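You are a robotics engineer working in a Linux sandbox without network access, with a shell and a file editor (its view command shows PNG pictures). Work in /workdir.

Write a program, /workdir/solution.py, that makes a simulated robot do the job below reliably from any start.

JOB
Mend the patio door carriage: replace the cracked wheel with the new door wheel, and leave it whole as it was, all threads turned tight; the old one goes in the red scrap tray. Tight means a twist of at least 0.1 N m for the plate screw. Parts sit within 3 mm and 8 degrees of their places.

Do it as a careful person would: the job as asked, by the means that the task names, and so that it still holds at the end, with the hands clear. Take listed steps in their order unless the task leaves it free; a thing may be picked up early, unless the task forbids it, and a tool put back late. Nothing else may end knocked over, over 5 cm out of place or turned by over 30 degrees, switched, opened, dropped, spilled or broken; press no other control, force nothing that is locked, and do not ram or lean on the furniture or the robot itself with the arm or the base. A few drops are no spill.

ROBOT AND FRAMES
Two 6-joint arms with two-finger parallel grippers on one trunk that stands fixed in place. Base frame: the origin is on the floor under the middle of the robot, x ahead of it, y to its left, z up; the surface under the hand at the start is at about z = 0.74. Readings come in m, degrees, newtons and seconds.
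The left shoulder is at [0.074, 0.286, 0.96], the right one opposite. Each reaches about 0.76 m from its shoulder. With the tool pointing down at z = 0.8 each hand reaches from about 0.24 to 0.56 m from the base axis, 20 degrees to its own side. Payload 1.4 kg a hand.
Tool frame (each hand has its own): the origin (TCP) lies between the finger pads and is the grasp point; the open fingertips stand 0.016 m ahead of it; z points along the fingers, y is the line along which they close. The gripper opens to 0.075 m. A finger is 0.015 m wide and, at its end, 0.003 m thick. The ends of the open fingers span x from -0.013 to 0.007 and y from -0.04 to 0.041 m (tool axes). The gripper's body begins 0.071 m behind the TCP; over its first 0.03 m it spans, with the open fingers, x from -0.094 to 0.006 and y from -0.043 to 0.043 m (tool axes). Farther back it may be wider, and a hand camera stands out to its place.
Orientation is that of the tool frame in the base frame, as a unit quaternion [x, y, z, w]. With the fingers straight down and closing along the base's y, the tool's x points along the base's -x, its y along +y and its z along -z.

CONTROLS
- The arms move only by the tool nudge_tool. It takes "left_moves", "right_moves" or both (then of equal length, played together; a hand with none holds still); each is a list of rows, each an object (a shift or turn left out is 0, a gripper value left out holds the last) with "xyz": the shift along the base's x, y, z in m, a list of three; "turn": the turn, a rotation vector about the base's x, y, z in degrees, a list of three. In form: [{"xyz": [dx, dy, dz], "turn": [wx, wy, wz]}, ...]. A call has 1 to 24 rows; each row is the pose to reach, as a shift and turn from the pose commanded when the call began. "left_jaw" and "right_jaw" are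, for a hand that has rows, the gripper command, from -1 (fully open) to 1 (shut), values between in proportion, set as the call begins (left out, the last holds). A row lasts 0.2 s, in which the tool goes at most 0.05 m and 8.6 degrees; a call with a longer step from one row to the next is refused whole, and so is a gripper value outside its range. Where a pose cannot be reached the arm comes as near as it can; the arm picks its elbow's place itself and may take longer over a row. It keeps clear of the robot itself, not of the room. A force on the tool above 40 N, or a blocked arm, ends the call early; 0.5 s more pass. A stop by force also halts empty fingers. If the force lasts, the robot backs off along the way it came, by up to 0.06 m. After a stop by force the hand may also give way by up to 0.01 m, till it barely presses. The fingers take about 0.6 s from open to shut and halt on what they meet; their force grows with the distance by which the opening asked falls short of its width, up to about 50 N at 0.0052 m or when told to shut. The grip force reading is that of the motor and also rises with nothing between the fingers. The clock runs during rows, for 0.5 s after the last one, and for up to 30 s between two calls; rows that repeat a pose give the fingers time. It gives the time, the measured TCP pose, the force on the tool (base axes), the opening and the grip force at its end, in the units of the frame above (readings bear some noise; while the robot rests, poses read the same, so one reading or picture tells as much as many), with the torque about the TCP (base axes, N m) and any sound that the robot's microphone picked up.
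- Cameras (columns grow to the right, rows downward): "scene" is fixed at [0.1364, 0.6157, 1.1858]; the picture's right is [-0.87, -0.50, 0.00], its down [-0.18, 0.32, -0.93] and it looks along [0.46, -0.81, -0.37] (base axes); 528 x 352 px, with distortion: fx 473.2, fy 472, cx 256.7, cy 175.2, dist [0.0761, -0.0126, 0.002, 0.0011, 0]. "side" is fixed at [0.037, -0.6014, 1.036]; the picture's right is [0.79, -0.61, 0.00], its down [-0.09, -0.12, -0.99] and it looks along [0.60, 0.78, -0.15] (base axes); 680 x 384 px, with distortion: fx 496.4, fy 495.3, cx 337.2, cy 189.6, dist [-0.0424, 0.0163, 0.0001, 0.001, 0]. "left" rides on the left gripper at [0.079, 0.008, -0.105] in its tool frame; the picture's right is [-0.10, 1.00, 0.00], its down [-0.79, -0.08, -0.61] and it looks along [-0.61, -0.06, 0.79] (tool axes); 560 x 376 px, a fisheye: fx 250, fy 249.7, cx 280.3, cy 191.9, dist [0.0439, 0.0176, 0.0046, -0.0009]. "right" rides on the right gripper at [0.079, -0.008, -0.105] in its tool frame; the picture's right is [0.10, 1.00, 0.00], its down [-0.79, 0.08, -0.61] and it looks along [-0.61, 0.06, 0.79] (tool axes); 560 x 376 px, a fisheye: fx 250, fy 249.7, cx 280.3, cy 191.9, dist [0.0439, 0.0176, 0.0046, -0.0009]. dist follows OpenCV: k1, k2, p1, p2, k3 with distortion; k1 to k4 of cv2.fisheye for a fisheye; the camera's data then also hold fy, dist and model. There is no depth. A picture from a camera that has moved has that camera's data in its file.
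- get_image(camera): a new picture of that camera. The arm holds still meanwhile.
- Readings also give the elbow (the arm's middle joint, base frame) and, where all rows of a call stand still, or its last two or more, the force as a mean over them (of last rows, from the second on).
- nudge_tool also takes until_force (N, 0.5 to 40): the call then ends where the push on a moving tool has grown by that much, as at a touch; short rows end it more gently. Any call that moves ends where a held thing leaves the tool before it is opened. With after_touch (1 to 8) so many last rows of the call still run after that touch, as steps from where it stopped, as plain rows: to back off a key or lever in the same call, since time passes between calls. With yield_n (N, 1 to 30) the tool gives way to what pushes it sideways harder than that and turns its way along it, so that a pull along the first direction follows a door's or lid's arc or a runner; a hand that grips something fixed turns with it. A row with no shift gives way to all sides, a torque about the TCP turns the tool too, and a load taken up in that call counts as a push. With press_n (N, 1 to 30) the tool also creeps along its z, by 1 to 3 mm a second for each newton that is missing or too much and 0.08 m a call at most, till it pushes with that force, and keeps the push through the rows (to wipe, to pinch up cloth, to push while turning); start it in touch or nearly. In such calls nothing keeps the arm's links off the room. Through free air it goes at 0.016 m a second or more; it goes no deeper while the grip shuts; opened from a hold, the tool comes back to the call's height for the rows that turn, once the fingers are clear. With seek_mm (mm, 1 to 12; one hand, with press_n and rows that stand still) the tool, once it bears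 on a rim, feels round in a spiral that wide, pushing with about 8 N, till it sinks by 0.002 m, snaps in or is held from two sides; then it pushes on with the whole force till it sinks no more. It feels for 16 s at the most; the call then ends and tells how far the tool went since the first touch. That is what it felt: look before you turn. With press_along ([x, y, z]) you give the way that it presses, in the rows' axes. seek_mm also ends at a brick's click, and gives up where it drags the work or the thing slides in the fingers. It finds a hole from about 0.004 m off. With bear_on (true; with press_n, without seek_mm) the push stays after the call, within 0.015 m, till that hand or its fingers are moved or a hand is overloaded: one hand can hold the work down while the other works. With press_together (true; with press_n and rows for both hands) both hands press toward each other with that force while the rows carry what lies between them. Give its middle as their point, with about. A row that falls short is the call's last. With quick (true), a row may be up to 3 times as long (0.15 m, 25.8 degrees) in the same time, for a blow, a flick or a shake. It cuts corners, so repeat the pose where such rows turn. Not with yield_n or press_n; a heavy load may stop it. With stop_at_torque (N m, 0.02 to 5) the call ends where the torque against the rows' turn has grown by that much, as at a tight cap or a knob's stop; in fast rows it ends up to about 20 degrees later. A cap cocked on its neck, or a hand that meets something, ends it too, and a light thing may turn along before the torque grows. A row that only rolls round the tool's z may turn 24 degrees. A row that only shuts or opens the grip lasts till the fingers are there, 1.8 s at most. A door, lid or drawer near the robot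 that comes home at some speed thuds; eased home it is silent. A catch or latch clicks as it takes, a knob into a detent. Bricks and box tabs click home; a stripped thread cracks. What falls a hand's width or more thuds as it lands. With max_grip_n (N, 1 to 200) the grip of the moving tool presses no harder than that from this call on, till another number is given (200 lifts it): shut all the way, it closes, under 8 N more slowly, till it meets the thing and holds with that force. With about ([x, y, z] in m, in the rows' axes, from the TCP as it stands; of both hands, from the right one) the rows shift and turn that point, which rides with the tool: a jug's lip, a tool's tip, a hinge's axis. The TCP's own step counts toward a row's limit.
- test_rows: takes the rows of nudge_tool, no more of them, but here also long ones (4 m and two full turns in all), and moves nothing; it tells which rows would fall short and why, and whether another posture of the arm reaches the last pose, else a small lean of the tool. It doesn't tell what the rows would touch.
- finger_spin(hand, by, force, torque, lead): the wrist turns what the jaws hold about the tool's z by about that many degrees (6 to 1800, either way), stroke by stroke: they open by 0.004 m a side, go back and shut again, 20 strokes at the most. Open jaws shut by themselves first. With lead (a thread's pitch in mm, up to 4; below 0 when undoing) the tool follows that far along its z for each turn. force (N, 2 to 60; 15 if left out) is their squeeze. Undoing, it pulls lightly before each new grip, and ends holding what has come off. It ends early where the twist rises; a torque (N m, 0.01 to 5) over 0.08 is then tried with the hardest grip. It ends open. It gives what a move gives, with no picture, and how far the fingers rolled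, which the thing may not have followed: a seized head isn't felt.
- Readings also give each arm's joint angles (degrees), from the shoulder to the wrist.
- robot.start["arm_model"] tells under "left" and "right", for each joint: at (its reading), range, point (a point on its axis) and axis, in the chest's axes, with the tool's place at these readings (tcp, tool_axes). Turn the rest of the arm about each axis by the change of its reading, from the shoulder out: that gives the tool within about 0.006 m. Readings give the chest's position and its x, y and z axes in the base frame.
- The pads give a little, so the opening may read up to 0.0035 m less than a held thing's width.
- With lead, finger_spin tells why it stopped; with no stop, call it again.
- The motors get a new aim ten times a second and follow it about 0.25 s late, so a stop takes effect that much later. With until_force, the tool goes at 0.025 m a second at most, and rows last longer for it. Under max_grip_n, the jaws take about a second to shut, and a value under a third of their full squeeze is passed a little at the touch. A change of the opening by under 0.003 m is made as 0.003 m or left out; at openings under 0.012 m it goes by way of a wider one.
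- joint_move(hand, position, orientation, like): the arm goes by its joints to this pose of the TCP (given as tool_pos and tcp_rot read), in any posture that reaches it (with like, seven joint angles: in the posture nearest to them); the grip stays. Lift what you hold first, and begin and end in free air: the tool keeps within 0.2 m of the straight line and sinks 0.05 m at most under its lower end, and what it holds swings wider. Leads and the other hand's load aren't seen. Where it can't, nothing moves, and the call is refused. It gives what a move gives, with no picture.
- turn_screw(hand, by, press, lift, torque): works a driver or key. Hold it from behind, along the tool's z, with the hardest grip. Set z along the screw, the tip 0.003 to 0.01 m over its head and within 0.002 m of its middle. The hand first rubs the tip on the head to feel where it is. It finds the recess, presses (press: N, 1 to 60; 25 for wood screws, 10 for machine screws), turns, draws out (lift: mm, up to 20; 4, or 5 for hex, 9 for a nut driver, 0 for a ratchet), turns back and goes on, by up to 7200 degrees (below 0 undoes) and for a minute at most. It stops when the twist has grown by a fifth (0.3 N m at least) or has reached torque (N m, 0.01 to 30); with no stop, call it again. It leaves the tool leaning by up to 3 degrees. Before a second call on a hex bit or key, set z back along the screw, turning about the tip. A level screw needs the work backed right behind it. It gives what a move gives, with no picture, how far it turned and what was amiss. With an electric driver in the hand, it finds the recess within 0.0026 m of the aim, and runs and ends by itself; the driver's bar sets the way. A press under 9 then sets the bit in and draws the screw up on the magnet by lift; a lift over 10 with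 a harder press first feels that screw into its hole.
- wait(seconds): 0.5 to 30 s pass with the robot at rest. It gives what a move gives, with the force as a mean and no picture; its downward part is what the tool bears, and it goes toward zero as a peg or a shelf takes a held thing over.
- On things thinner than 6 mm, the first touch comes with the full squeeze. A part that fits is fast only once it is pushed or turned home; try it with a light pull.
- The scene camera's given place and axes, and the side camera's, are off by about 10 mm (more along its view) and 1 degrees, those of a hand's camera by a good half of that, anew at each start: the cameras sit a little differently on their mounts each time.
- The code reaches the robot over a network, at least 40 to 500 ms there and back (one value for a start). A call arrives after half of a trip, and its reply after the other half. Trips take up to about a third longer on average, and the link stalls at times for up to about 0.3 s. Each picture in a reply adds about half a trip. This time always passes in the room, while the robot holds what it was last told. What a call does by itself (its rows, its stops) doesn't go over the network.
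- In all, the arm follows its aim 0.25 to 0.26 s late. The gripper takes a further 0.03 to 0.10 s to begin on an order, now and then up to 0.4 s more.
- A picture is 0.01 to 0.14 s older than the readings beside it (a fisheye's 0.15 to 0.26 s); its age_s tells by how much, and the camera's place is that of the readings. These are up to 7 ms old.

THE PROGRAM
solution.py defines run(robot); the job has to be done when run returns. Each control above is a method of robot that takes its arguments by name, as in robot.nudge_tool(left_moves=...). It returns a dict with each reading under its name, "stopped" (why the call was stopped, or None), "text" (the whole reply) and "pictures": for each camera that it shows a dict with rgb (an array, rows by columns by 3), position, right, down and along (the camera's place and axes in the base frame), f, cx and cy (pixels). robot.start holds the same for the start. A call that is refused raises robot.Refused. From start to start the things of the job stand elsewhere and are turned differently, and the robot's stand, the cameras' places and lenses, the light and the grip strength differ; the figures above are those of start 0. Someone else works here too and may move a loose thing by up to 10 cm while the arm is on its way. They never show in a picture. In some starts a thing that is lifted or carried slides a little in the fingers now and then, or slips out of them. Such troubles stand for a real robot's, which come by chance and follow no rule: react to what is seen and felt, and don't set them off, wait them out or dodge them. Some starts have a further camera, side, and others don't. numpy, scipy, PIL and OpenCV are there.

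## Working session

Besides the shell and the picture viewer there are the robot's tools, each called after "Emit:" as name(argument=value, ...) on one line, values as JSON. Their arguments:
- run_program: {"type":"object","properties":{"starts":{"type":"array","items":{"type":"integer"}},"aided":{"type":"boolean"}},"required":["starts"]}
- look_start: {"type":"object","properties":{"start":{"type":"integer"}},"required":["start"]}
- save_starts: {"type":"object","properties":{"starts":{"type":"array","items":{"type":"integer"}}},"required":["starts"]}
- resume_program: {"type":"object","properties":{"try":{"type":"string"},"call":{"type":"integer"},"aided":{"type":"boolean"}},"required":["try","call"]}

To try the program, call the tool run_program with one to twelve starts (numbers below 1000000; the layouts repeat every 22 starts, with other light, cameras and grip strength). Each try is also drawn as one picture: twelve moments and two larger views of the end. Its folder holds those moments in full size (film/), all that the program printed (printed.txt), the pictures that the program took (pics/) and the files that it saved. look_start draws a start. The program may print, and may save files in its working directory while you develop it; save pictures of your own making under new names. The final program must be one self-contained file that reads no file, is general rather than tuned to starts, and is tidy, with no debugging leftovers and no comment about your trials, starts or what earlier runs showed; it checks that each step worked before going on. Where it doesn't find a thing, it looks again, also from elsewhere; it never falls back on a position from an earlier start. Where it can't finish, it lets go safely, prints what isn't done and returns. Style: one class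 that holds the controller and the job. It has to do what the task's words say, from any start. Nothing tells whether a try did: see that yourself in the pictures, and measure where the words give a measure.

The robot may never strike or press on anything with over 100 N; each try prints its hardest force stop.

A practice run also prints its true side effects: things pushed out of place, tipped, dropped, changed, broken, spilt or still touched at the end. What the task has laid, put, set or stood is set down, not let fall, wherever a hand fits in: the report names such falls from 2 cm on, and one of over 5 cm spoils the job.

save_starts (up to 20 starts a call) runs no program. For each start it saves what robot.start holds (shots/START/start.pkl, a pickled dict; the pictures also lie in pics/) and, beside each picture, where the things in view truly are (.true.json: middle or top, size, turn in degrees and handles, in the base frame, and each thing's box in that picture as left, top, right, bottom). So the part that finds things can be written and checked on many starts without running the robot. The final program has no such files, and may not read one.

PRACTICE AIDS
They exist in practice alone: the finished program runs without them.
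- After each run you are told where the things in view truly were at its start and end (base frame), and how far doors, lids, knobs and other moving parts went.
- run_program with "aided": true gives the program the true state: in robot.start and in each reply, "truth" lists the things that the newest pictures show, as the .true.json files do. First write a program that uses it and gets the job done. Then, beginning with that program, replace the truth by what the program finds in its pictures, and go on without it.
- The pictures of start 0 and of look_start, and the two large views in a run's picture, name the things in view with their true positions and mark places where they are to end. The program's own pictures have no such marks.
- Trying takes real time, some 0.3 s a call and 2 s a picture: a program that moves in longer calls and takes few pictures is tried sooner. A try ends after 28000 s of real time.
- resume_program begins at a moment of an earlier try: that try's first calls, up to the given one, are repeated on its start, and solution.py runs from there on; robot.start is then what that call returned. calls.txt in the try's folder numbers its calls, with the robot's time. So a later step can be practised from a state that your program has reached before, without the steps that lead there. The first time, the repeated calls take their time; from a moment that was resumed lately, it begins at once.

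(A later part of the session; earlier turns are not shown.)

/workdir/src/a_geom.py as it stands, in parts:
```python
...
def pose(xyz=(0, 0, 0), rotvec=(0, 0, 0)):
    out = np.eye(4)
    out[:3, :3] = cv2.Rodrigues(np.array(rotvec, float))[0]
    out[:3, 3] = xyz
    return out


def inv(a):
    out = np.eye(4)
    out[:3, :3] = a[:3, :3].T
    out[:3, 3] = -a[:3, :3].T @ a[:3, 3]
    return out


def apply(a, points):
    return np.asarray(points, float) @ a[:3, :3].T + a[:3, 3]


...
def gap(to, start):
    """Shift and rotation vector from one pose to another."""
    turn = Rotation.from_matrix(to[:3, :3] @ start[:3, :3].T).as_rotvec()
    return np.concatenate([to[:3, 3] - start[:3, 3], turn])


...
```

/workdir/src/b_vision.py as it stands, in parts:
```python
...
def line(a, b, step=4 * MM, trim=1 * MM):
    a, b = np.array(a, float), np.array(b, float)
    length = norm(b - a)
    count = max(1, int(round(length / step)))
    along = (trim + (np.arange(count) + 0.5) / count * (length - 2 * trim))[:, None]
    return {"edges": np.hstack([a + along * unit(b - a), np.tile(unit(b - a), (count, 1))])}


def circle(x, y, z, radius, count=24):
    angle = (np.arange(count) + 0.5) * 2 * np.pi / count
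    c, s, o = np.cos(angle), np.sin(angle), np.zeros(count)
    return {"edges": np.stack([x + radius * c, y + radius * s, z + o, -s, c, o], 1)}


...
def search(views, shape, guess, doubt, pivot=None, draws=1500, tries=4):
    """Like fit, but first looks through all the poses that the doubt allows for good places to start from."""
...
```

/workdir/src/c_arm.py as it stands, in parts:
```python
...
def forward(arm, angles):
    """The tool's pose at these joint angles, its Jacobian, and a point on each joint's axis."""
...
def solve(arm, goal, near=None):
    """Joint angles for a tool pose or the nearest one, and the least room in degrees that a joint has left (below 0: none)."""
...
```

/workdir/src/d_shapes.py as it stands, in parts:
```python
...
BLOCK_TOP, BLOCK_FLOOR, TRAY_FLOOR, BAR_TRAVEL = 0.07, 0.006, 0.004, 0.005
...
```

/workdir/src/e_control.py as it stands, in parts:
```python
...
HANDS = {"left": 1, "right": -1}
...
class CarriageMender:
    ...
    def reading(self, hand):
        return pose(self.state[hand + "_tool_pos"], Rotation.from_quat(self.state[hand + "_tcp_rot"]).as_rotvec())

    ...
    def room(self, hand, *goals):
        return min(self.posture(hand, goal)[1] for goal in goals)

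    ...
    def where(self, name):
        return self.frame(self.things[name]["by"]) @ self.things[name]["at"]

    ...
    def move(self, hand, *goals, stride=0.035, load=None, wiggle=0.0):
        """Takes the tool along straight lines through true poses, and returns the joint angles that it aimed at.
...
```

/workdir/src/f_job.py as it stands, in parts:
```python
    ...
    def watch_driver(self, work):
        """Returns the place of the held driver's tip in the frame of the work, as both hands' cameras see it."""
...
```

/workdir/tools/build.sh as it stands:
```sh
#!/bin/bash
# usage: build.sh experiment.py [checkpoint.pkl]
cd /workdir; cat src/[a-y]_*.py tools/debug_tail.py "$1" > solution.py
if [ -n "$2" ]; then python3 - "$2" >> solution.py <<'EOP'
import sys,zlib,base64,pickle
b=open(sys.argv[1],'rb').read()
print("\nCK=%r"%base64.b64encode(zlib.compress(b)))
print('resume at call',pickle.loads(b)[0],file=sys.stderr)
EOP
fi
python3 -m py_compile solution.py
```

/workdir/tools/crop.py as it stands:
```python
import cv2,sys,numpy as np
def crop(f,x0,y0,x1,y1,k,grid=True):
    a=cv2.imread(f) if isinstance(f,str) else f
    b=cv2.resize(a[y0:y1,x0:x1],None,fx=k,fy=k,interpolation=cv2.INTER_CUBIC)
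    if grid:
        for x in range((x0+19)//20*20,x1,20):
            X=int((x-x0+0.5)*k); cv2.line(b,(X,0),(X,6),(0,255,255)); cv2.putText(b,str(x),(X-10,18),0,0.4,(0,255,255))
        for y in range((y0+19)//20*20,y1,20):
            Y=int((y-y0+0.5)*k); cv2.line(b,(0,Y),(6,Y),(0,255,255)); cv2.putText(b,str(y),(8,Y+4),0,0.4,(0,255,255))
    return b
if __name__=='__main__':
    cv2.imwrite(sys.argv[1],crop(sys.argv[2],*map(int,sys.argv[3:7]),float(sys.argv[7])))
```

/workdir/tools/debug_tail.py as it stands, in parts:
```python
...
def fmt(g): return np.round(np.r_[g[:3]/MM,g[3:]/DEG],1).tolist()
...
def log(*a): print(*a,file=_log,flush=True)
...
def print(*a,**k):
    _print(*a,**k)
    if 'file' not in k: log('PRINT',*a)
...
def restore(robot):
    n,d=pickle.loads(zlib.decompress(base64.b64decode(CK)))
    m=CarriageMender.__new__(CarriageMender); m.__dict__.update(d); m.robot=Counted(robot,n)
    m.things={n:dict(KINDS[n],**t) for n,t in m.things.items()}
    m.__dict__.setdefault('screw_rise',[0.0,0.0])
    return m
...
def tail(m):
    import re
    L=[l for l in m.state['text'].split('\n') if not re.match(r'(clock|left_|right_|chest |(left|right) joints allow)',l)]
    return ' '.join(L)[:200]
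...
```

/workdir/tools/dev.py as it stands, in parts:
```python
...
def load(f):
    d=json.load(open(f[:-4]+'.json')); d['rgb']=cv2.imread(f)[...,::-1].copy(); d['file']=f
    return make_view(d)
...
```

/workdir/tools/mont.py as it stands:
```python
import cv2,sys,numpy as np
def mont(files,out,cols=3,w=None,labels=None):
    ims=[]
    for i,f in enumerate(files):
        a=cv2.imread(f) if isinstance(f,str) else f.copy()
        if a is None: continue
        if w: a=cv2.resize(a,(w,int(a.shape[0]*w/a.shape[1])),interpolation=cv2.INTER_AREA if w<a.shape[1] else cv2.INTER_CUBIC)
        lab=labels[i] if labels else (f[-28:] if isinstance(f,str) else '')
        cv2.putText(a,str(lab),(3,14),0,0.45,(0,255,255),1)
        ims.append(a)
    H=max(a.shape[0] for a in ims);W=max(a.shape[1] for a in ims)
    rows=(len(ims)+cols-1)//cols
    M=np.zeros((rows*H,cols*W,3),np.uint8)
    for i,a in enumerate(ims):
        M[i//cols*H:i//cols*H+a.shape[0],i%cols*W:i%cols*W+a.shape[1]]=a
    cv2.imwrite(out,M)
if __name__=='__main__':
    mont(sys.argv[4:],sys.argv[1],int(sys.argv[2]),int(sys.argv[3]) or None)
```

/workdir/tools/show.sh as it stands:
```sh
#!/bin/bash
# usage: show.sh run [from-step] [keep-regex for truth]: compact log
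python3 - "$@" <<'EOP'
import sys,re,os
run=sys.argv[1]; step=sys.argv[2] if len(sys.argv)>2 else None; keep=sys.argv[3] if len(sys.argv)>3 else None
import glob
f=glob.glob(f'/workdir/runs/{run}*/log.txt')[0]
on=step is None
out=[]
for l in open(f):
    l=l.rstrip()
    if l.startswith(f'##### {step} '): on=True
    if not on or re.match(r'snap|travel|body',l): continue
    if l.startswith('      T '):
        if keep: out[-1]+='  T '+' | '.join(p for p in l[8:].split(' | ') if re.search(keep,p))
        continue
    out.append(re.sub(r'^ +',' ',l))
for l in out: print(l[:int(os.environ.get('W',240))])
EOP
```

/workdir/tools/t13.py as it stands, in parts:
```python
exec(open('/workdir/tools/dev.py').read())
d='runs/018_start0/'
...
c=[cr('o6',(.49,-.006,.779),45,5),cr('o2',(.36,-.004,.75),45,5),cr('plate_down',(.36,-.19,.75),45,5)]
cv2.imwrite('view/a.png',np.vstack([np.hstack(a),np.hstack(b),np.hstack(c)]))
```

```bash
cd /workdir; cat > /tmp/a.py <<'EOP'
exec(open('/workdir/tools/dev.py').read())
import collections
out,arms=pickle.load(open('runs/029_start6/out.pkl','rb'))
C=collections.Counter(re.sub(r'[\d.]+','#',t)[:150] for *_,t in out)
for k,n in C.most_common(12): print(n,k)
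import matplotlib; matplotlib.use('Agg'); import matplotlib.pyplot as plt
fig,ax=plt.subplots(2,3,figsize=(17,10))
for hand,goal,ang,t in out:
    bad='body' in t; other=not bad and 'short' in t
    tool,J,pts=forward(arms[hand],ang); sg=HANDS[hand]
    c='r' if bad else 'b' if other else 'g'
    for j,p in enumerate((pts[3],pts[4],apply(tool,(0.09,0,-0.115)))):
        ax[0,j].plot(p[0],p[1]*sg,c+'.'); ax[1,j].plot(p[0],p[2],c+'.')
for a in ax.ravel(): a.grid(); a.set_aspect('equal')
plt.tight_layout(); plt.savefig('view/a.png',dpi=80)
EOP
python3 /tmp/a.py
```

```text
596 every row is in reach
23 left hand would fall short: row # (row #: the arm would meet the robot's body; short by # m and # degrees; no clear posture reaches the last pose from
18 right hand would fall short: row # (row #: the arm would meet the robot's body; short by # m and # degrees; no clear posture reaches the last pose fro
1 right hand would fall short: row # (row #: the arm would meet the robot's body; short by # m and # degrees; another posture of the arm reaches the las
1 left hand would fall short: row # (row #: the arm would meet the robot's body; short by # m and # degrees; another posture of the arm reaches the lastTraceback (most recent call last):
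  File "/tmp/a.py", line 6, in <module>
    import matplotlib; matplotlib.use('Agg'); import matplotlib.pyplot as plt
    ^^^^^^^^^^^^^^^^^
ModuleNotFoundError: No module named 'matplotlib'
```

View /workdir/view/a.png

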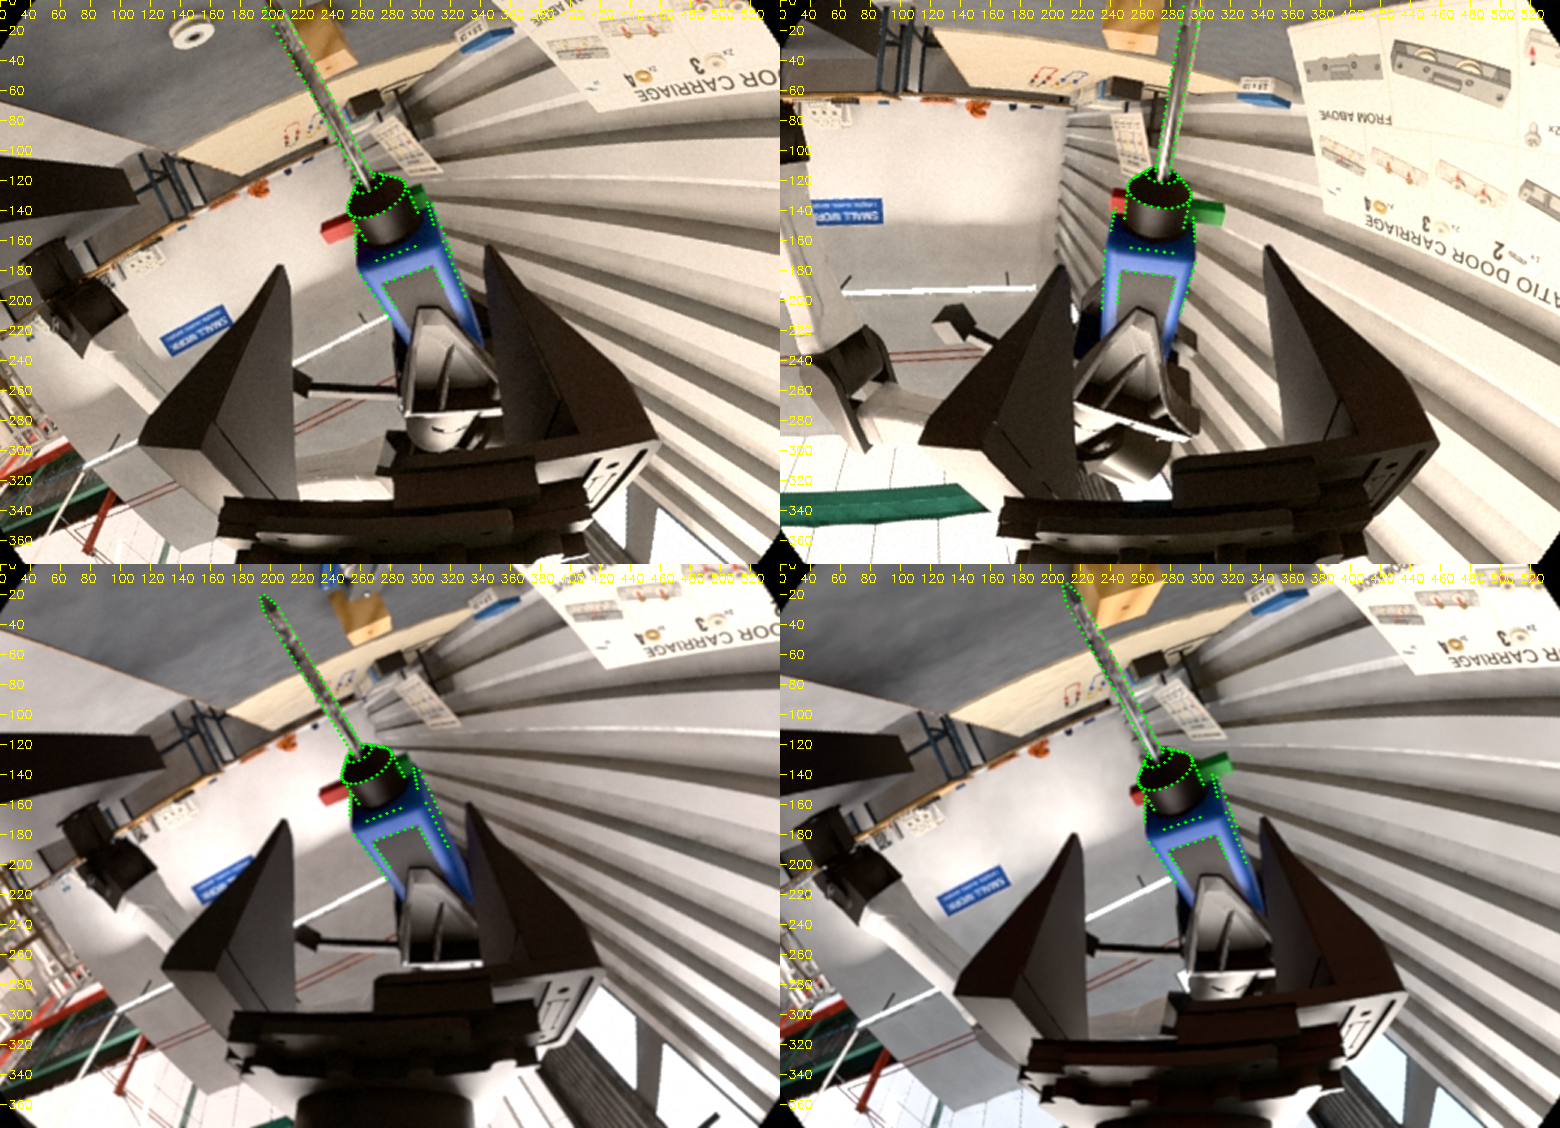

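```bash
cd /workdir; cat > /tmp/a.py <<'EOP'
exec(open('/workdir/tools/dev.py').read())
out,arms=pickle.load(open('runs/029_start6/out.pkl','rb'))
ims=[np.full((500,400,3),255,np.uint8) for _ in range(3)]
for im in ims:
    for v in range(0,500,50): cv2.line(im,(v,0),(v,500),(220,220,220)); cv2.line(im,(0,v),(400,v),(220,220,220))
for hand,goal,ang,t in out:
    bad='body' in t
    tool,J,pts=forward(arms[hand],ang); sg=HANDS[hand]
    for im,p in zip(ims,(pts[3],pts[4],apply(tool,(0.09,0,-0.115)))):
        cv2.circle(im,(int(p[0]*1000),int(p[1]*sg*1000+100)),3,(0,0,255) if bad else (0,160,0),-1)
cv2.imwrite('view/a.png',np.hstack(ims))
EOP
python3 /tmp/a.py
```

```text
(no output)
```

View /workdir/view/a.png

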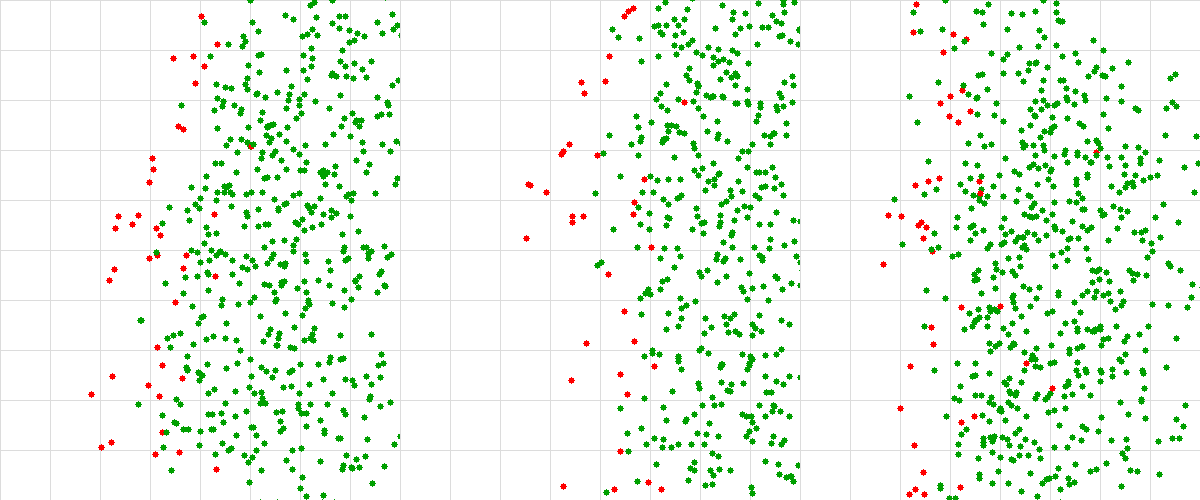

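```bash
cd /workdir; cat > /tmp/a.py <<'EOP'
exec(open('/workdir/tools/dev.py').read())
out,arms=pickle.load(open('runs/029_start6/out.pkl','rb'))
R=[]
for hand,goal,ang,t in out:
    tool,J,pts=forward(arms[hand],ang)
    R.append(('body' in t,*np.degrees(ang),*pts[4],*apply(tool,(-0.044,0,-0.2)),*goal[:3,3],HANDS[hand]))
R=np.array(R); np.set_printoptions(precision=2,linewidth=200)
B=R[R[:,0]>0]; print(B[np.argsort(B[:,7])][:,1:])
for x in (0.22,0.24,0.25,0.26,0.27): print(x,(R[:,7]<x).sum(),(B[:,7]<x).sum(),len(B))
EOP
python3 /tmp/a.py
```

```text
[[ 67.54   5.84 168.83   0.61 146.89  84.37   0.13  -0.14   0.91   0.09  -0.17   0.93   0.22  -0.21   0.78  -1.  ]
 [ 72.24  23.14 154.68   7.24 152.4   95.71   0.13  -0.08   0.88   0.09  -0.11   0.9    0.24  -0.17   0.77  -1.  ]
 [ 71.94  14.16 157.27   3.91 146.83  84.44   0.13   0.09   0.91   0.09   0.12   0.93   0.23   0.15   0.78   1.  ]
 [ 67.5   36.15 165.49 -78.15 120.37  18.49   0.15   0.09   0.92   0.11   0.13   0.9    0.24   0.05   0.76   1.  ]
 [-60.79 -23.06 158.81  30.37  31.63 -73.82   0.15  -0.46   1.01   0.11  -0.44   1.01   0.25  -0.39   0.87  -1.  ]
 [-48.8  -44.98 172.92   4.09  48.08 -31.05   0.16   0.41   1.02   0.11   0.39   1.01   0.26   0.39   0.87   1.  ]
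 [ 67.54  13.71 142.89  29.9  150.9   97.44   0.16   0.05   0.94   0.12   0.08   0.96   0.26   0.15   0.82   1.  ]
 [ 67.52  -4.53 149.12  -7.54 143.21  40.7    0.16  -0.05   1.03   0.12  -0.08   1.02   0.28  -0.07   0.89  -1.  ]
 [-39.68 -46.67 169.52  30.49  30.82 -59.69   0.16   0.39   1.01   0.11   0.38   1.01   0.24   0.29   0.88   1.  ]
 [ 66.84  -0.69 147.71  -5.66 127.37  37.21   0.17  -0.04   1.02   0.13  -0.08   1.01   0.26  -0.04   0.86  -1.  ]
 [  9.91 -65.28 167.28  30.81  76.94 -11.83   0.17   0.28   1.06   0.12   0.3    1.05   0.23   0.24   0.88   1.  ]
 [ 58.61  -6.5  146.64  52.55 144.42 105.48   0.17  -0.12   0.99   0.13  -0.13   1.02   0.24  -0.22   0.87  -1.  ]
 [ 57.67   9.97 159.98   7.47 145.75  86.88   0.17   0.12   0.92   0.13   0.14   0.93   0.25   0.21   0.79   1.  ]
 [ 69.    21.23 138.02 -28.22 128.03  28.2    0.18  -0.02   0.98   0.15   0.02   0.97   0.28  -0.04   0.83   1.  ]
 [ 56.16  -7.42 152.87  28.41 138.62  81.86   0.18   0.12   0.98   0.14   0.14   1.     0.25   0.19   0.84   1.  ]
 [ 67.99  35.98 140.87 -49.15 129.17  26.02   0.18  -0.01   0.92   0.15   0.03   0.9    0.29  -0.03   0.77   1.  ]
 [ 24.01 -49.22 172.67   9.53  97.75   7.16   0.19  -0.24   1.03   0.14  -0.26   1.02   0.25  -0.23   0.85  -1.  ]
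 [ 60.63  34.16 153.01 -66.77  82.35  -4.46   0.2    0.06   0.92   0.18   0.1    0.91   0.23  -0.04   0.77   1.  ]
 [ 71.56  30.39 108.63  -3.23 118.64  26.22   0.2   -0.12   1.02   0.17  -0.08   1.01   0.27  -0.15   0.85   1.  ]
 [ 72.94  49.93  84.07  33.7  122.91  68.13   0.21  -0.17   0.94   0.17  -0.14   0.96   0.25  -0.14   0.77   1.  ]
 [ 65.41  26.24 127.82  15.21 137.4   75.57   0.21  -0.02   0.94   0.17   0.01   0.95   0.28   0.04   0.79   1.  ]
 [ 40.1  -14.73 156.67  34.99 131.35  85.36   0.21  -0.17   0.99   0.16  -0.18   1.01   0.23  -0.26   0.83  -1.  ]
 [ 66.54  23.87 126.99  -8.19 134.23  42.45   0.21  -0.04   0.98   0.17  -0.01   0.98   0.31  -0.03   0.83   1.  ]
 [-29.94 -10.54 170.98  -6.87  64.61 -40.8    0.21  -0.39   0.96   0.17  -0.38   0.97   0.24  -0.35   0.78  -1.  ]
 [ 68.76  35.33 107.63   6.07 115.55  35.7    0.22  -0.11   0.97   0.19  -0.07   0.98   0.27  -0.11   0.8    1.  ]
 [  9.14 -29.03 171.18   5.57  45.07 -48.2    0.22  -0.27   0.99   0.18  -0.31   0.99   0.22  -0.18   0.84  -1.  ]
 [-17.74 -18.47 169.61   9.5   60.74 -54.31   0.22  -0.35   0.97   0.17  -0.35   0.98   0.23  -0.3    0.79  -1.  ]
 [ 69.68  42.74  94.88  26.22 108.01  46.86   0.22  -0.14   0.95   0.2   -0.1    0.97   0.23  -0.11   0.77   1.  ]
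 [ 66.86  35.71 115.68  -4.2  105.55  22.58   0.22  -0.08   0.95   0.2   -0.04   0.95   0.26  -0.09   0.77   1.  ]
 [ 28.19 -12.69 170.45 -15.89 107.89  21.36   0.22  -0.21   0.98   0.18  -0.23   0.98   0.27  -0.23   0.8   -1.  ]
 [  1.83 -22.04 170.64   5.75  75.44 -27.64   0.23   0.29   0.98   0.18   0.3    0.99   0.23   0.27   0.79   1.  ]
 [ 66.61  31.18 107.75  23.12 137.33  66.23   0.23  -0.09   0.98   0.19  -0.06   0.99   0.31  -0.04   0.83   1.  ]
 [ 46.91   8.26 156.43 -17.56  85.88  -6.34   0.23  -0.11   0.96   0.2   -0.15   0.97   0.24  -0.1    0.78  -1.  ]
 [ 66.07  39.8  101.72  38.43  89.93 -60.21   0.23   0.09   0.93   0.22   0.05   0.97   0.24   0.02   0.77  -1.  ]
 [ 18.5  -17.58 169.74  -8.95 104.91  18.99   0.23  -0.24   0.99   0.18  -0.25   0.99   0.28  -0.26   0.81  -1.  ]
 [ 48.62  12.46 154.16 -17.2   71.69 -28.     0.23  -0.1    0.95   0.21  -0.15   0.96   0.22  -0.07   0.77  -1.  ]
 [ 50.16   5.4  137.31  31.5  139.01  82.36   0.24  -0.08   0.99   0.2   -0.09   1.01   0.3   -0.16   0.85  -1.  ]
 [ 68.59  52.89  75.77  44.13  98.28  48.66   0.25  -0.17   0.94   0.23  -0.13   0.97   0.22  -0.13   0.77   1.  ]
 [-23.73  12.03 169.12 -37.34  63.2  -31.64   0.25   0.38   0.94   0.2    0.38   0.94   0.3    0.35   0.76   1.  ]
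 [ 38.48   2.1  149.48  23.73  79.08 -66.58   0.25   0.15   0.97   0.22   0.18   1.     0.22   0.18   0.79   1.  ]
 [  9.73   0.51 169.34 -21.87  72.83 -25.28   0.25   0.27   0.95   0.21   0.28   0.96   0.27   0.23   0.77   1.  ]
 [-24.02   3.91 158.05  10.16 107.31  65.05   0.26  -0.39   0.94   0.23  -0.36   0.97   0.23  -0.39   0.76  -1.  ]
 [ 52.98  25.84 121.43  20.55 116.07  63.84   0.28  -0.     0.96   0.25  -0.03   0.98   0.3   -0.04   0.78  -1.  ]]
0.22 35 25 43
0.24 62 36 43
0.25 82 39 43
0.26 102 41 43
0.27 136 42 43
```

```bash
cd /workdir; cat >> /tmp/a.py <<'EOP'
print('---')
G=R[R[:,0]==0]
print(np.sort(G[:,1])[-25:]); print(np.sort(G[:,3])[-40:])
for pan,el in ((66,150),(64,145),(62,140)):
    ok=lambda X:(X[:,1]<pan)&(X[:,3]<el)
    print(pan,el,'good kept',ok(G).mean().round(2),'bad kept',B[ok(B)][:,[1,3,7,13]].tolist())
EOP
python3 /tmp/a.py | sed -n '/---/,$p'
```

```text
---
[62.1  62.47 62.66 62.71 63.   63.02 63.21 63.3  63.47 63.6  63.65 64.6  64.7  65.17 66.02 66.13 66.38 67.45 67.66 67.99 68.47 68.95 69.08 69.16 71.44]
[153.88 154.   154.52 155.19 155.41 155.69 155.79 155.95 156.06 156.15 156.46 156.57 156.74 157.88 159.23 160.05 160.68 161.49 161.73 161.77 162.14 162.42 162.6  163.05 163.38 164.04 164.37 165.95
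 166.36 166.49 166.61 166.83 166.91 167.43 167.98 168.3  169.07 169.63 169.77 171.52]
66 150 good kept 0.88 bad kept [[65.40521197281029, 127.82233360381656, 0.2059195232998868, 0.2815123660584015], [38.47644730943335, 149.4775154831553, 0.25146308393823036, 0.22292350530578894], [50.15806582092601, 137.3121545924841, 0.24444425857564023, 0.299107626682951], [58.60809027184748, 146.64473523694718, 0.17231498320828031, 0.2375731050454103], [52.9847158460504, 121.42536774662463, 0.2841864866019797, 0.3007200218526376]]
64 145 good kept 0.83 bad kept [[50.15806582092601, 137.3121545924841, 0.24444425857564023, 0.299107626682951], [52.9847158460504, 121.42536774662463, 0.2841864866019797, 0.3007200218526376]]
62 140 good kept 0.75 bad kept [[50.15806582092601, 137.3121545924841, 0.24444425857564023, 0.299107626682951], [52.9847158460504, 121.42536774662463, 0.2841864866019797, 0.3007200218526376]]
```

```bash
cd /workdir; cat > exp/e13.py <<'EOP'
def run(robot):
    m=restore(robot)
    m.watch_driver('block')
    goal=m.where("block") @ pose((0, 0, BLOCK_TOP+0.016)) @ inv(m.things["driver"]["at"])
    for k in range(3):
        a=m.move('right',goal,wiggle=0.8 if k!=1 else 0)
        print(k,np.degrees(a).round(1),np.degrees(m.angles['right']).round(1),np.degrees(m.bias['right']).round(1),fmt(gap(m.reading('right'),m.sent['right'])),m.state['right_wrist_force'],tail(m),m.room('right',goal))
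        print(np.degrees(solve(m.arms['right'],m.sent['right'])[0]).round(1), m.state['right_joint angles'])
EOP
python3 - <<'EOP'
import pickle
v,d=pickle.load(open('/workdir/runs/028_start17/v_147.pkl','rb')); pickle.dump((147,d),open('/tmp/ck.pkl','wb'))
EOP
tools/build.sh exp/e13.py /tmp/ck.pkl
```

```text
resume at call 147
```

Emit:
resume_program(try="runs/028_start17", call=147, aided=true)

```text
start 17: the program ran to its end; ended at 325 s after 5 calls; force stops 0; side effects: bog block power is still touched; picture: runs/030_start17/film.png
truly, at the start (base frame, m): door wheel middle [0.457, -0.181, 0.748], turned -127.0 degrees; door wheel middle [0.534, -0.24, 0.764], turned -90.0 degrees; side plate middle [0.54, -0.2, 0.788], turned -90.0 degrees; plate screw middle [0.54, -0.106, 0.782], turned -90.0 degrees; plate screw middle [0.54, -0.294, 0.782], turned -90.0 degrees; cracked wheel middle [0.534, -0.16, 0.764], turned -90.0 degrees; red scrap tray top [0.493, 0.01, 0.744], turned 129.0 degrees; scrap tray middle [0.493, 0.01, 0.754], turned 39.0 degrees; carriage body middle [0.54, -0.2, 0.767], turned -90.0 degrees; electric cross screwdriver middle [0.648, -0.413, 0.899], turned -72.0 degrees; way bar (green end pushed in: it drives in; red: o middle [0.644, -0.415, 0.848], slid to 0.005 (shut -0.005, open 0.005); electric cross screwdriver shaft middle [0.649, -0.413, 0.795], turned to -0.0 degrees (shut 0.0, open 360.0); tool block middle [0.649, -0.413, 0.775], turned -72.0 degrees
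truly, at the end (base frame, m): door wheel middle [0.457, -0.181, 0.748], turned -127.0 degrees; door wheel middle [0.533, -0.24, 0.764], turned -90.0 degrees; side plate middle [0.54, -0.2, 0.788], turned -90.0 degrees; plate screw middle [0.539, -0.106, 0.786], turned -8.0 degrees; plate screw middle [0.539, -0.294, 0.786], turned -75.0 degrees; cracked wheel middle [0.533, -0.16, 0.764], turned -90.0 degrees; red scrap tray top [0.493, 0.01, 0.744], turned 129.0 degrees; electric cross screwdriver middle [0.629, -0.403, 0.963], turned -71.0 degrees; way bar (green end pushed in: it drives in; red: o middle [0.634, -0.401, 0.912], slid to -0.005 (shut -0.005, open 0.005); electric cross screwdriver shaft middle [0.628, -0.403, 0.859], turned to 15659.2 degrees (shut 0.0, open 360.0); carriage body middle [0.54, -0.2, 0.767], turned -90.0 degrees; tool block middle [0.65, -0.413, 0.775], turned -72.0 degrees; scrap tray middle [0.493, 0.01, 0.754], turned 39.0 degrees; leaflet middle [0.865, -0.134, 0.873], turned -88.0 degrees
truly, parts that move: way bar (green end pushed in: it drives in; red: o slides from -5 (shut) to 5 (open) mm: 5 at the start, -5 to 5 on the way, -5 at the end; electric cross screwdriver shaft turns from 0 (shut) to 360 (open) degrees: -0 at the start, -0 to 15659.2 on the way, 15659.2 at the end
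0 [-15.3  57.5  19.   63.1  68.3 -26. ] [-15.4  57.9  21.3  63.3  68.  -25.9] [-0.  -0.6  1.1 -0.5  0.   0. ] [-10.5, 1.6, -40.4, 1.7, 6.9, -0.2] [-0.4, -0.3, -3.2]  -14.96267439546457
[-15.3  55.6  19.3  60.5  67.8 -26. ] [-15.4, 59.9, 0.0, 17.0, 65.5, 68.0, -25.9]
1 [-15.3  57.5  19.   63.1  68.3 -26. ] [-15.4  61.   13.   66.6  68.  -25.9] [-0.  -0.6  1.1 -0.5  0.   0. ] [-7.3, 0.9, -29.6, 1.2, 5.2, -0.3] [1.1, -0.9, -3.0]  -14.96267439546457
[-15.3  55.6  19.3  60.5  67.8 -26. ] [-15.4, 59.9, 0.0, 15.3, 65.5, 68.0, -25.9]
2 [-15.3  57.5  19.   63.1  68.3 -26. ] [-15.3  55.4  24.7  60.9  68.1 -26.1] [-0.  -0.6  1.1 -0.5  0.   0. ] [-10.0, 1.8, -32.2, 1.1, 5.5, -0.2] [-13.4, 3.9, -6.3]  -14.96267439546457
[-15.3  55.6  19.3  60.5  67.8 -26. ] [-15.3, 55.7, 0.0, 24.0, 61.3, 68.1, -26.1]
```

```bash
cd /workdir; W=200 tools/show.sh 028_start3 8 'r wheel \[-?[0-9]+, [1-9]' | grep -v -E "^ play|sink|sight right stand" | sed -n '/over the pin/,$p' | sed -n 1,62p | cut -c1-130; echo ....; grep -B6 -A3 "plate slipped" runs/028_start3/log.txt | cut -c1-260
```

```text
>> over the pin  new wheel@[-6.1, 40.2, 49.8]  T r wheel [-4, 40, 56] 1
>> seeking  new wheel@[-4.1, 40.8, 47.5]  T r wheel [-2, 41, 54] 2
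>> seeking  new wheel@[-4.1, 40.8, 47.6]  T r wheel [-2, 41, 54] 2
>> seeking  new wheel@[-4.5, 41.2, 47.6]  T r wheel [-3, 42, 54] 2
>> seeking  new wheel@[-4.4, 41.8, 47.5]  T r wheel [-3, 42, 54] 1
>> seeking  new wheel@[-3.8, 41.0, 47.6]  T r wheel [-2, 42, 54] 1
>> seeking  new wheel@[-3.9, 40.9, 47.7]  T r wheel [-2, 42, 54] 2
>> seeking  new wheel@[-4.2, 41.1, 47.5]  T r wheel [-2, 41, 54] 2
>> seeking  new wheel@[-4.9, 42.0, 47.2]  T r wheel [-3, 41, 54] 2
>> seeking  new wheel@[-4.2, 41.5, 47.3]  T r wheel [-2, 42, 54] 1
>> seeking  new wheel@[-3.6, 40.4, 47.3]  T r wheel [-2, 42, 54] 1
PRINT Trying again: the new wheel doesn't find the pin.
refine new wheel 1 0.64 38 [0.1, 0.0, -0.1, 0.0, -0.1, 0.0] 5
 align [-0.1  0.2  9.1]
 align [ 0.8 -0.4  2.2]
refine new wheel 1 0.62 36 [0.1, 0.0, -0.1, -0.0, 0.0, 0.0] 5
 align [ 1.3 -0.6  9.5]
 align [-0.9 -0.1 -2. ]
 align [-0.3  0.2 -0.5]
>> over the pin  new wheel@[-6.3, 40.2, 49.5]  T r wheel [-5, 41, 55] 1
>> seeking  new wheel@[-4.2, 41.3, 47.4]  T r wheel [-3, 42, 54] 2
>> seeking  new wheel@[-4.1, 41.1, 47.4]  T r wheel [-3, 42, 54] 2
>> seeking  new wheel@[-4.3, 41.1, 47.4]  T r wheel [-3, 42, 54] 2
>> seeking  new wheel@[-5.2, 41.7, 47.4]  T r wheel [-3, 42, 54] 1
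>> seeking  new wheel@[-4.2, 40.2, 47.4]  T r wheel [-3, 42, 54] 1
>> seeking  new wheel@[-4.3, 40.2, 47.4]  T r wheel [-3, 42, 54] 2
>> seeking  new wheel@[-4.6, 40.6, 47.5]  T r wheel [-3, 41, 54] 2
>> seeking  new wheel@[-5.3, 41.9, 47.4]  T r wheel [-3, 42, 54] 2
>> seeking  new wheel@[-4.3, 41.6, 47.4]  T r wheel [-3, 42, 54] 1
>> seeking  new wheel@[-3.7, 40.3, 47.3]  T r wheel [-3, 42, 54] 1
PRINT Trying again: the new wheel doesn't find the pin.
refine new wheel 1 0.66 38 [0.1, 0.0, -0.2, 0.0, -0.2, 0.0] 1
 align [ 0.4  0.2 10.7]
 align [0.  0.1 1.1]
refine new wheel 1 0.66 38 [0.1, 0.0, -0.2, 0.0, -0.2, 0.0] 1
 align [0.1 0.4 7.8]
 align [0.7 0.3 0.1]
>> over the pin  new wheel@[-5.3, 40.3, 50.1]  T r wheel [-4, 41, 57] 1
>> seeking  new wheel@[-5.5, 40.3, 46.9]  T r wheel [-4, 41, 53] 1
>> seeking  new wheel@[-5.3, 40.1, 47.0]  T r wheel [-4, 41, 53] 1
>> seeking  new wheel@[-5.6, 40.5, 46.9]  T r wheel [-4, 41, 54] 1
>> seeking  new wheel@[-5.6, 41.2, 46.8]  T r wheel [-4, 41, 53] 1
>> seeking  new wheel@[-5.1, 39.9, 46.9]  T r wheel [-4, 41, 53] 0
>> seeking  new wheel@[-5.2, 39.9, 47.0]  T r wheel [-4, 41, 54] 1
>> seeking  new wheel@[-5.3, 39.6, 47.1]  T r wheel [-4, 41, 54] 1
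>> seeking  new wheel@[-6.2, 41.5, 46.9]  T r wheel [-4, 41, 54] 1
>> seeking  new wheel@[-5.0, 41.1, 46.6]  T r wheel [-4, 42, 53] 0
>> seeking  new wheel@[-4.4, 40.0, 46.7]  T r wheel [-3, 41, 54] 1
PRINT Trying again: the new wheel doesn't find the pin.
refine new wheel 1 0.64 36 [0.2, 0.1, -0.1, -0.0, -0.0, 0.0] 5
 align [-0.3  0.4  8.6]
 align [ 0.  -0.5  0.5]
refine new wheel 1 0.65 37 [0.1, 0.0, -0.2, 0.0, -0.1, 0.0] 1
 align [-0.1 -0.8  7.5]
 align [-0.5  0.  -0.6]
>> over the pin  new wheel@[-6.5, 40.0, 49.4]  T r wheel [-5, 40, 56] 0
>> seeking  new wheel@[-4.5, 40.6, 46.8]  T r wheel [-3, 41, 54] 1
>> seeking  new wheel@[-4.6, 40.7, 46.8]  T r wheel [-3, 41, 54] 1
>> seeking  new wheel@[-4.9, 40.7, 46.8]  T r wheel [-4, 41, 54] 1
>> seeking  new wheel@[-5.2, 41.3, 46.8]  T r wheel [-3, 41, 53] 1
>> seeking  new wheel@[-4.2, 40.3, 46.8]  T r wheel [-3, 41, 53] 1
>> seeking  new wheel@[-4.5, 40.6, 46.8]  T r wheel [-3, 41, 54] 1
....
   sink [0.3, 0.0, -0.2, -0.1, 0.1, -0.1]
>> at the plate [-0.3, -0.0, 0.2, 0.1, -0.1, 0.1]  
      T r wheel [-6, 40, 24] 0 | er ring [-6, 40, 35] 0 | r wheel [-6, -40, 24] 0 | er ring [-6, -40, 35] 0 | e plate [-125, -11, 9] 0 | e screw [-124, 84, 8] 0 | e screw [-123, -104, 8] 0 | d wheel [17, 239, 12] 0 | ge body [0, 0, 27] 0 | ap tray [19, 237, 14
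      play 326 right 7 [-0.0, 0.1, 1.2, 0.2, -0.1, -0.0] [0.1, 0.6, 1.8] 0.0517  {'max_grip_n': 40, 'right_jaw': 1.0} 
      play 327 right 8 [2.0, 2.5, 3.1, 0.4, -0.5, 0.1] [-0.3, -1.3, -0.4] 0.0235 stopped in row 8 (right hand): the held thing left the tool; the commanded pose is now the measured one  stopped in row 8 (right hand): the held thing left the tool; the commanded
      play 328 right 3 [0.1, 0.0, -0.8, 0.1, 0.1, -0.3] [0.5, 0.0, 0.0] 0.0653  {'max_grip_n': 200, 'right_jaw': -0.7333333333333334} 
PRINT Trying again: the plate slipped out of the fingers.
      play 329 right 7 [-1.2, -0.8, -4.3, -0.3, 0.5, -0.0] [1.0, -0.6, -0.6] 0.0653   
travel right [ 0.36 -0.13  1.04] lift 0 least 176
      play 330 right 13 [0.1, 0.3, -1.1, 0.0, 0.8, -0.2] [0.4, 0.9, 1.3] 0.0653   
```

```bash
cd /workdir; cat > tools/screws.py <<'EOP'
import sys,re,glob
f=glob.glob(f'/workdir/runs/{sys.argv[1]}*/log.txt')[0]
L=open(f).read().split('\n'); keep=sys.argv[2] if len(sys.argv)>2 else 'watched|over the screw|set in|running|eased|drawn'
for a,b in zip(L,L[1:]):
    if a.startswith(('PRINT','#####')): print(a[:100])
    if re.match(f'>> ({keep})',a):
        m=re.search(r'@(\[.*?\])',a)
        print(a[3:].split('driver@')[0][:56].ljust(56),m[1] if m else '',' '.join(p[8:] for p in b[8:].split(' | ') if re.search('shaft|screw',p)), 'click' if 'click' in a else '')
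EOP
python3 tools/screws.py 028_start17 | sed -n 1,52p | cut -c1-150
```

```text
##### 0 find the carriage and the things round it
##### 1 set the driver to undo
##### 2 undo the plate's screws
watched                                                  [3.7, -93.6, 62.4] [0, 94, 42] 0 [0, -94, 42] 0 [5, -94, 63] 0.0 
watched                                                  [1.8, -93.0, 53.2] [0, 94, 42] 0 [0, -94, 42] 0 [2, -93, 54] 0.0 
over the screw                                           [0.3, -94.2, 53.7] [0, 94, 42] 0 [0, -94, 42] 0 [1, -95, 55] 0.0 
set in                                                   [-0.9, -93.9, 46.2] [0, 94, 42] 0 [0, -94, 42] 0 [0, -94, 48] 0.0 
watched                                                  [-1.1, -93.6, 47.1] [0, 94, 42] 0 [0, -94, 42] 0 [0, -94, 48] 0.0 
running [-0.01, -0.26, 0.01] [1.2, 0.1, 8.2]             [-1.1, -95.3, 43.4] [0, 94, 42] 0 [0, -94, 42] 0 [-1, -94, 47] 102.2 
running [0.04, -0.02, -0.01] [-0.2, 0.7, 11.1]           [-1.1, -94.6, 45.2] [0, 94, 42] 0 [0, -94, 44] 0 [0, -94, 49] 798.3 
running [0.04, -0.06, -0.02] [-0.9, -0.1, 10.2]          [-0.7, -94.4, 47.0] [0, 94, 42] 0 [0, -94, 46] 0 [0, -94, 50] 1686.6 
running [0.03, -0.06, 0.01] [-1.0, 0.4, 9.6]             [-1.2, -94.7, 47.0] [0, 94, 42] 0 [-1, -94, 46] 0 [-1, -94, 50] 2509.3 
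running [0.04, -0.12, -0.02] [0.6, -0.1, 10.6]           [-1.2, -94.7, 47.0] [0, 94, 42] 0 [-1, -94, 46] 0 [-1, -94, 51] 3265.4 
running [0.01, -0.12, 0.02] [0.6, -0.3, 8.9]             [-1.2, -94.7, 47.0] [0, 94, 42] 0 [-1, -94, 46] 0 [-1, -94, 51] 3977.1 
watched                                                  [-0.4, -94.4, 49.8] [0, 94, 42] 0 [0, -94, 46] 0 [0, -94, 51] 5059.0 
eased [-0.4 -0.4  2.5] False True False                  [-0.4, -94.4, 49.8] [0, 94, 42] 0 [0, -94, 46] 0 [0, -94, 51] 5059.0 
drawn 0 [0.0, 0.02, 0.0] [0.4, 0.7, -3.1]                [-1.2, -94.4, 54.5] [0, 94, 42] 0 [-1, -94, 46] 0 [0, -96, 55] 5059.0 
watched                                                  [1.3, 94.8, 63.8] [0, 94, 42] 0 [-1, -94, 46] 0 [2, 94, 65] 5059.0 
watched                                                  [0.6, 94.0, 55.8] [0, 94, 42] 0 [-1, -94, 46] 0 [1, 93, 57] 5059.0 
over the screw                                           [-0.0, 93.7, 53.4] [0, 94, 42] 0 [-1, -94, 46] 0 [0, 94, 55] 5059.0 
set in                                                   [-1.0, 93.8, 46.1] [0, 94, 42] 0 [-1, -94, 46] 0 [-1, 94, 48] 5059.0 
watched                                                  [-1.2, 93.9, 47.4] [0, 94, 42] 0 [-1, -94, 46] 0 [-1, 94, 48] 5059.0 
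running [0.04, -0.06, -0.02] [-0.7, 0.2, 10.5]           [0.0, 94.7, 44.3] [0, 94, 42] 0 [-1, -94, 46] 0 [0, 94, 48] 5234.4 
running [-0.1, -0.06, -0.05] [0.0, -1.3, 12.4]           [-0.1, 94.9, 46.4] [0, 94, 44] 0 [-1, -94, 46] 0 [0, 94, 50] 6068.7 
running [-0.01, -0.11, -0.01] [0.5, 0.3, 10.0]           [-0.3, 94.6, 47.5] [0, 94, 46] 0 [-1, -94, 46] 0 [-1, 94, 51] 6748.2 
running [0.1, -0.31, -0.01] [0.5, 0.2, 7.3]              [-0.2, 94.5, 47.5] [0, 94, 46] 0 [-1, -94, 46] 0 [0, 94, 51] 7299.3 
running [-0.01, -0.1, 0.01] [-0.9, 0.0, 10.7]            [-0.9, 94.3, 46.8] [-1, 94, 46] 0 [-1, -94, 46] 0 [-1, 94, 50] 7786.6 
running [0.08, -0.17, 0.0] [-0.4, 0.4, 7.6]              [-0.5, 94.7, 46.9] [-1, 94, 46] 0 [-1, -94, 46] 0 [-1, 94, 51] 8348.7 
running [0.11, -0.27, -0.03] [2.4, 0.7, 7.3]             [-0.5, 94.6, 46.9] [-1, 94, 46] 0 [-1, -94, 46] 0 [-1, 94, 51] 9036.1 
running [0.06, -0.16, -0.01] [0.3, 0.2, 10.4]            [-0.7, 94.4, 46.8] [-1, 94, 46] 0 [-1, -94, 46] 0 [-1, 93, 50] 9693.6 
watched                                                  [-0.7, 94.4, 49.5] [0, 94, 46] 0 [-1, -94, 46] 0 [0, 94, 51] 10762.5 
eased [-0.7  0.4  2.2] False True False                  [-0.7, 94.4, 49.5] [0, 94, 46] 0 [-1, -94, 46] 0 [0, 94, 51] 10762.5 
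drawn 0 [0.0, 0.0, 0.01] [-1.6, -0.7, -4.3]              [0.3, 93.2, 56.1] [-1, 93, 46] 0 [-1, -94, 46] 0 [1, 94, 57] 10762.5 
PRINT Trying again: the screw didn't go all the way.
watched                                                  [0.2, 94.5, 63.1] [-1, 93, 46] 0 [-1, -94, 46] 0 [1, 95, 64] 10762.5 
watched                                                  [0.3, 94.0, 53.1] [-1, 93, 46] 0 [-1, -94, 46] 0 [1, 93, 54] 10762.5 
over the screw                                           [0.3, 94.0, 53.1] [-1, 93, 46] 0 [-1, -94, 46] 0 [1, 93, 54] 10762.5 
set in                                                   [-0.4, 93.5, 48.3] [-1, 94, 46] 0 [-1, -94, 46] 0 [-1, 93, 51] 10762.5 
watched                                                  [-1.2, 93.4, 49.8] [-1, 94, 46] 0 [-1, -94, 46] 0 [-1, 93, 51] 10762.5 
running [0.0, 0.01, -0.01] [-0.8, -0.4, 10.7]            [-0.4, 94.1, 46.9] [-1, 93, 46] 0 [-1, -94, 46] 0 [-1, 93, 50] 11165.0 
running [0.02, -0.06, -0.02] [-1.1, 0.7, 10.4]           [-0.4, 94.2, 46.9] [0, 93, 46] 0 [-1, -94, 46] 0 [-1, 93, 50] 11833.9 
running [0.0, -0.04, -0.07] [-0.9, -0.5, 10.6]           [-0.4, 94.4, 47.0] [-1, 93, 46] 0 [-1, -94, 46] 0 [-1, 94, 50] 12490.8 
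running [0.11, -0.13, -0.03] [-0.8, 0.5, 9.5]            [-0.2, 94.5, 47.0] [-1, 93, 46] 0 [-1, -94, 46] 0 [-1, 94, 51] 13165.4 
running [0.11, -0.19, 0.01] [0.7, 0.6, 7.8]              [-0.1, 94.5, 47.0] [-1, 93, 46] 0 [-1, -94, 46] 0 [-1, 94, 51] 13852.3 
running [0.17, -0.23, -0.03] [0.1, 0.4, 7.8]             [-0.3, 94.2, 47.0] [-1, 93, 46] 0 [-1, -94, 46] 0 [-1, 93, 51] 14526.5 
watched                                                  [-0.8, 95.1, 50.0] [-1, 93, 46] 0 [-1, -94, 46] 0 [0, 93, 51] 15633.2 
eased [-0.8  1.1  2.7] False True False                  [-0.8, 95.1, 50.0] [-1, 93, 46] 0 [-1, -94, 46] 0 [0, 93, 51] 15633.2 
drawn 0 [-0.02, -0.04, 0.0] [-0.1, 0.5, -4.1]            [-1.3, 93.6, 54.1] [-1, 94, 46] 0 [-1, -94, 46] 0 [-1, 94, 55] 15633.2 
##### 3 put the driver down
watched                                                  [99.2, -213.2, 85.8] [-1, 94, 46] 0 [-1, -94, 46] 0 [100, -211, 86] 15633.2 
PRINT Trying again: the hand doesn't get to its place.
watched                                                  [73.9, -211.2, 76.7] [-1, 94, 46] 0 [-1, -94, 46] 0 [75, -211, 77] 16878.6 
```

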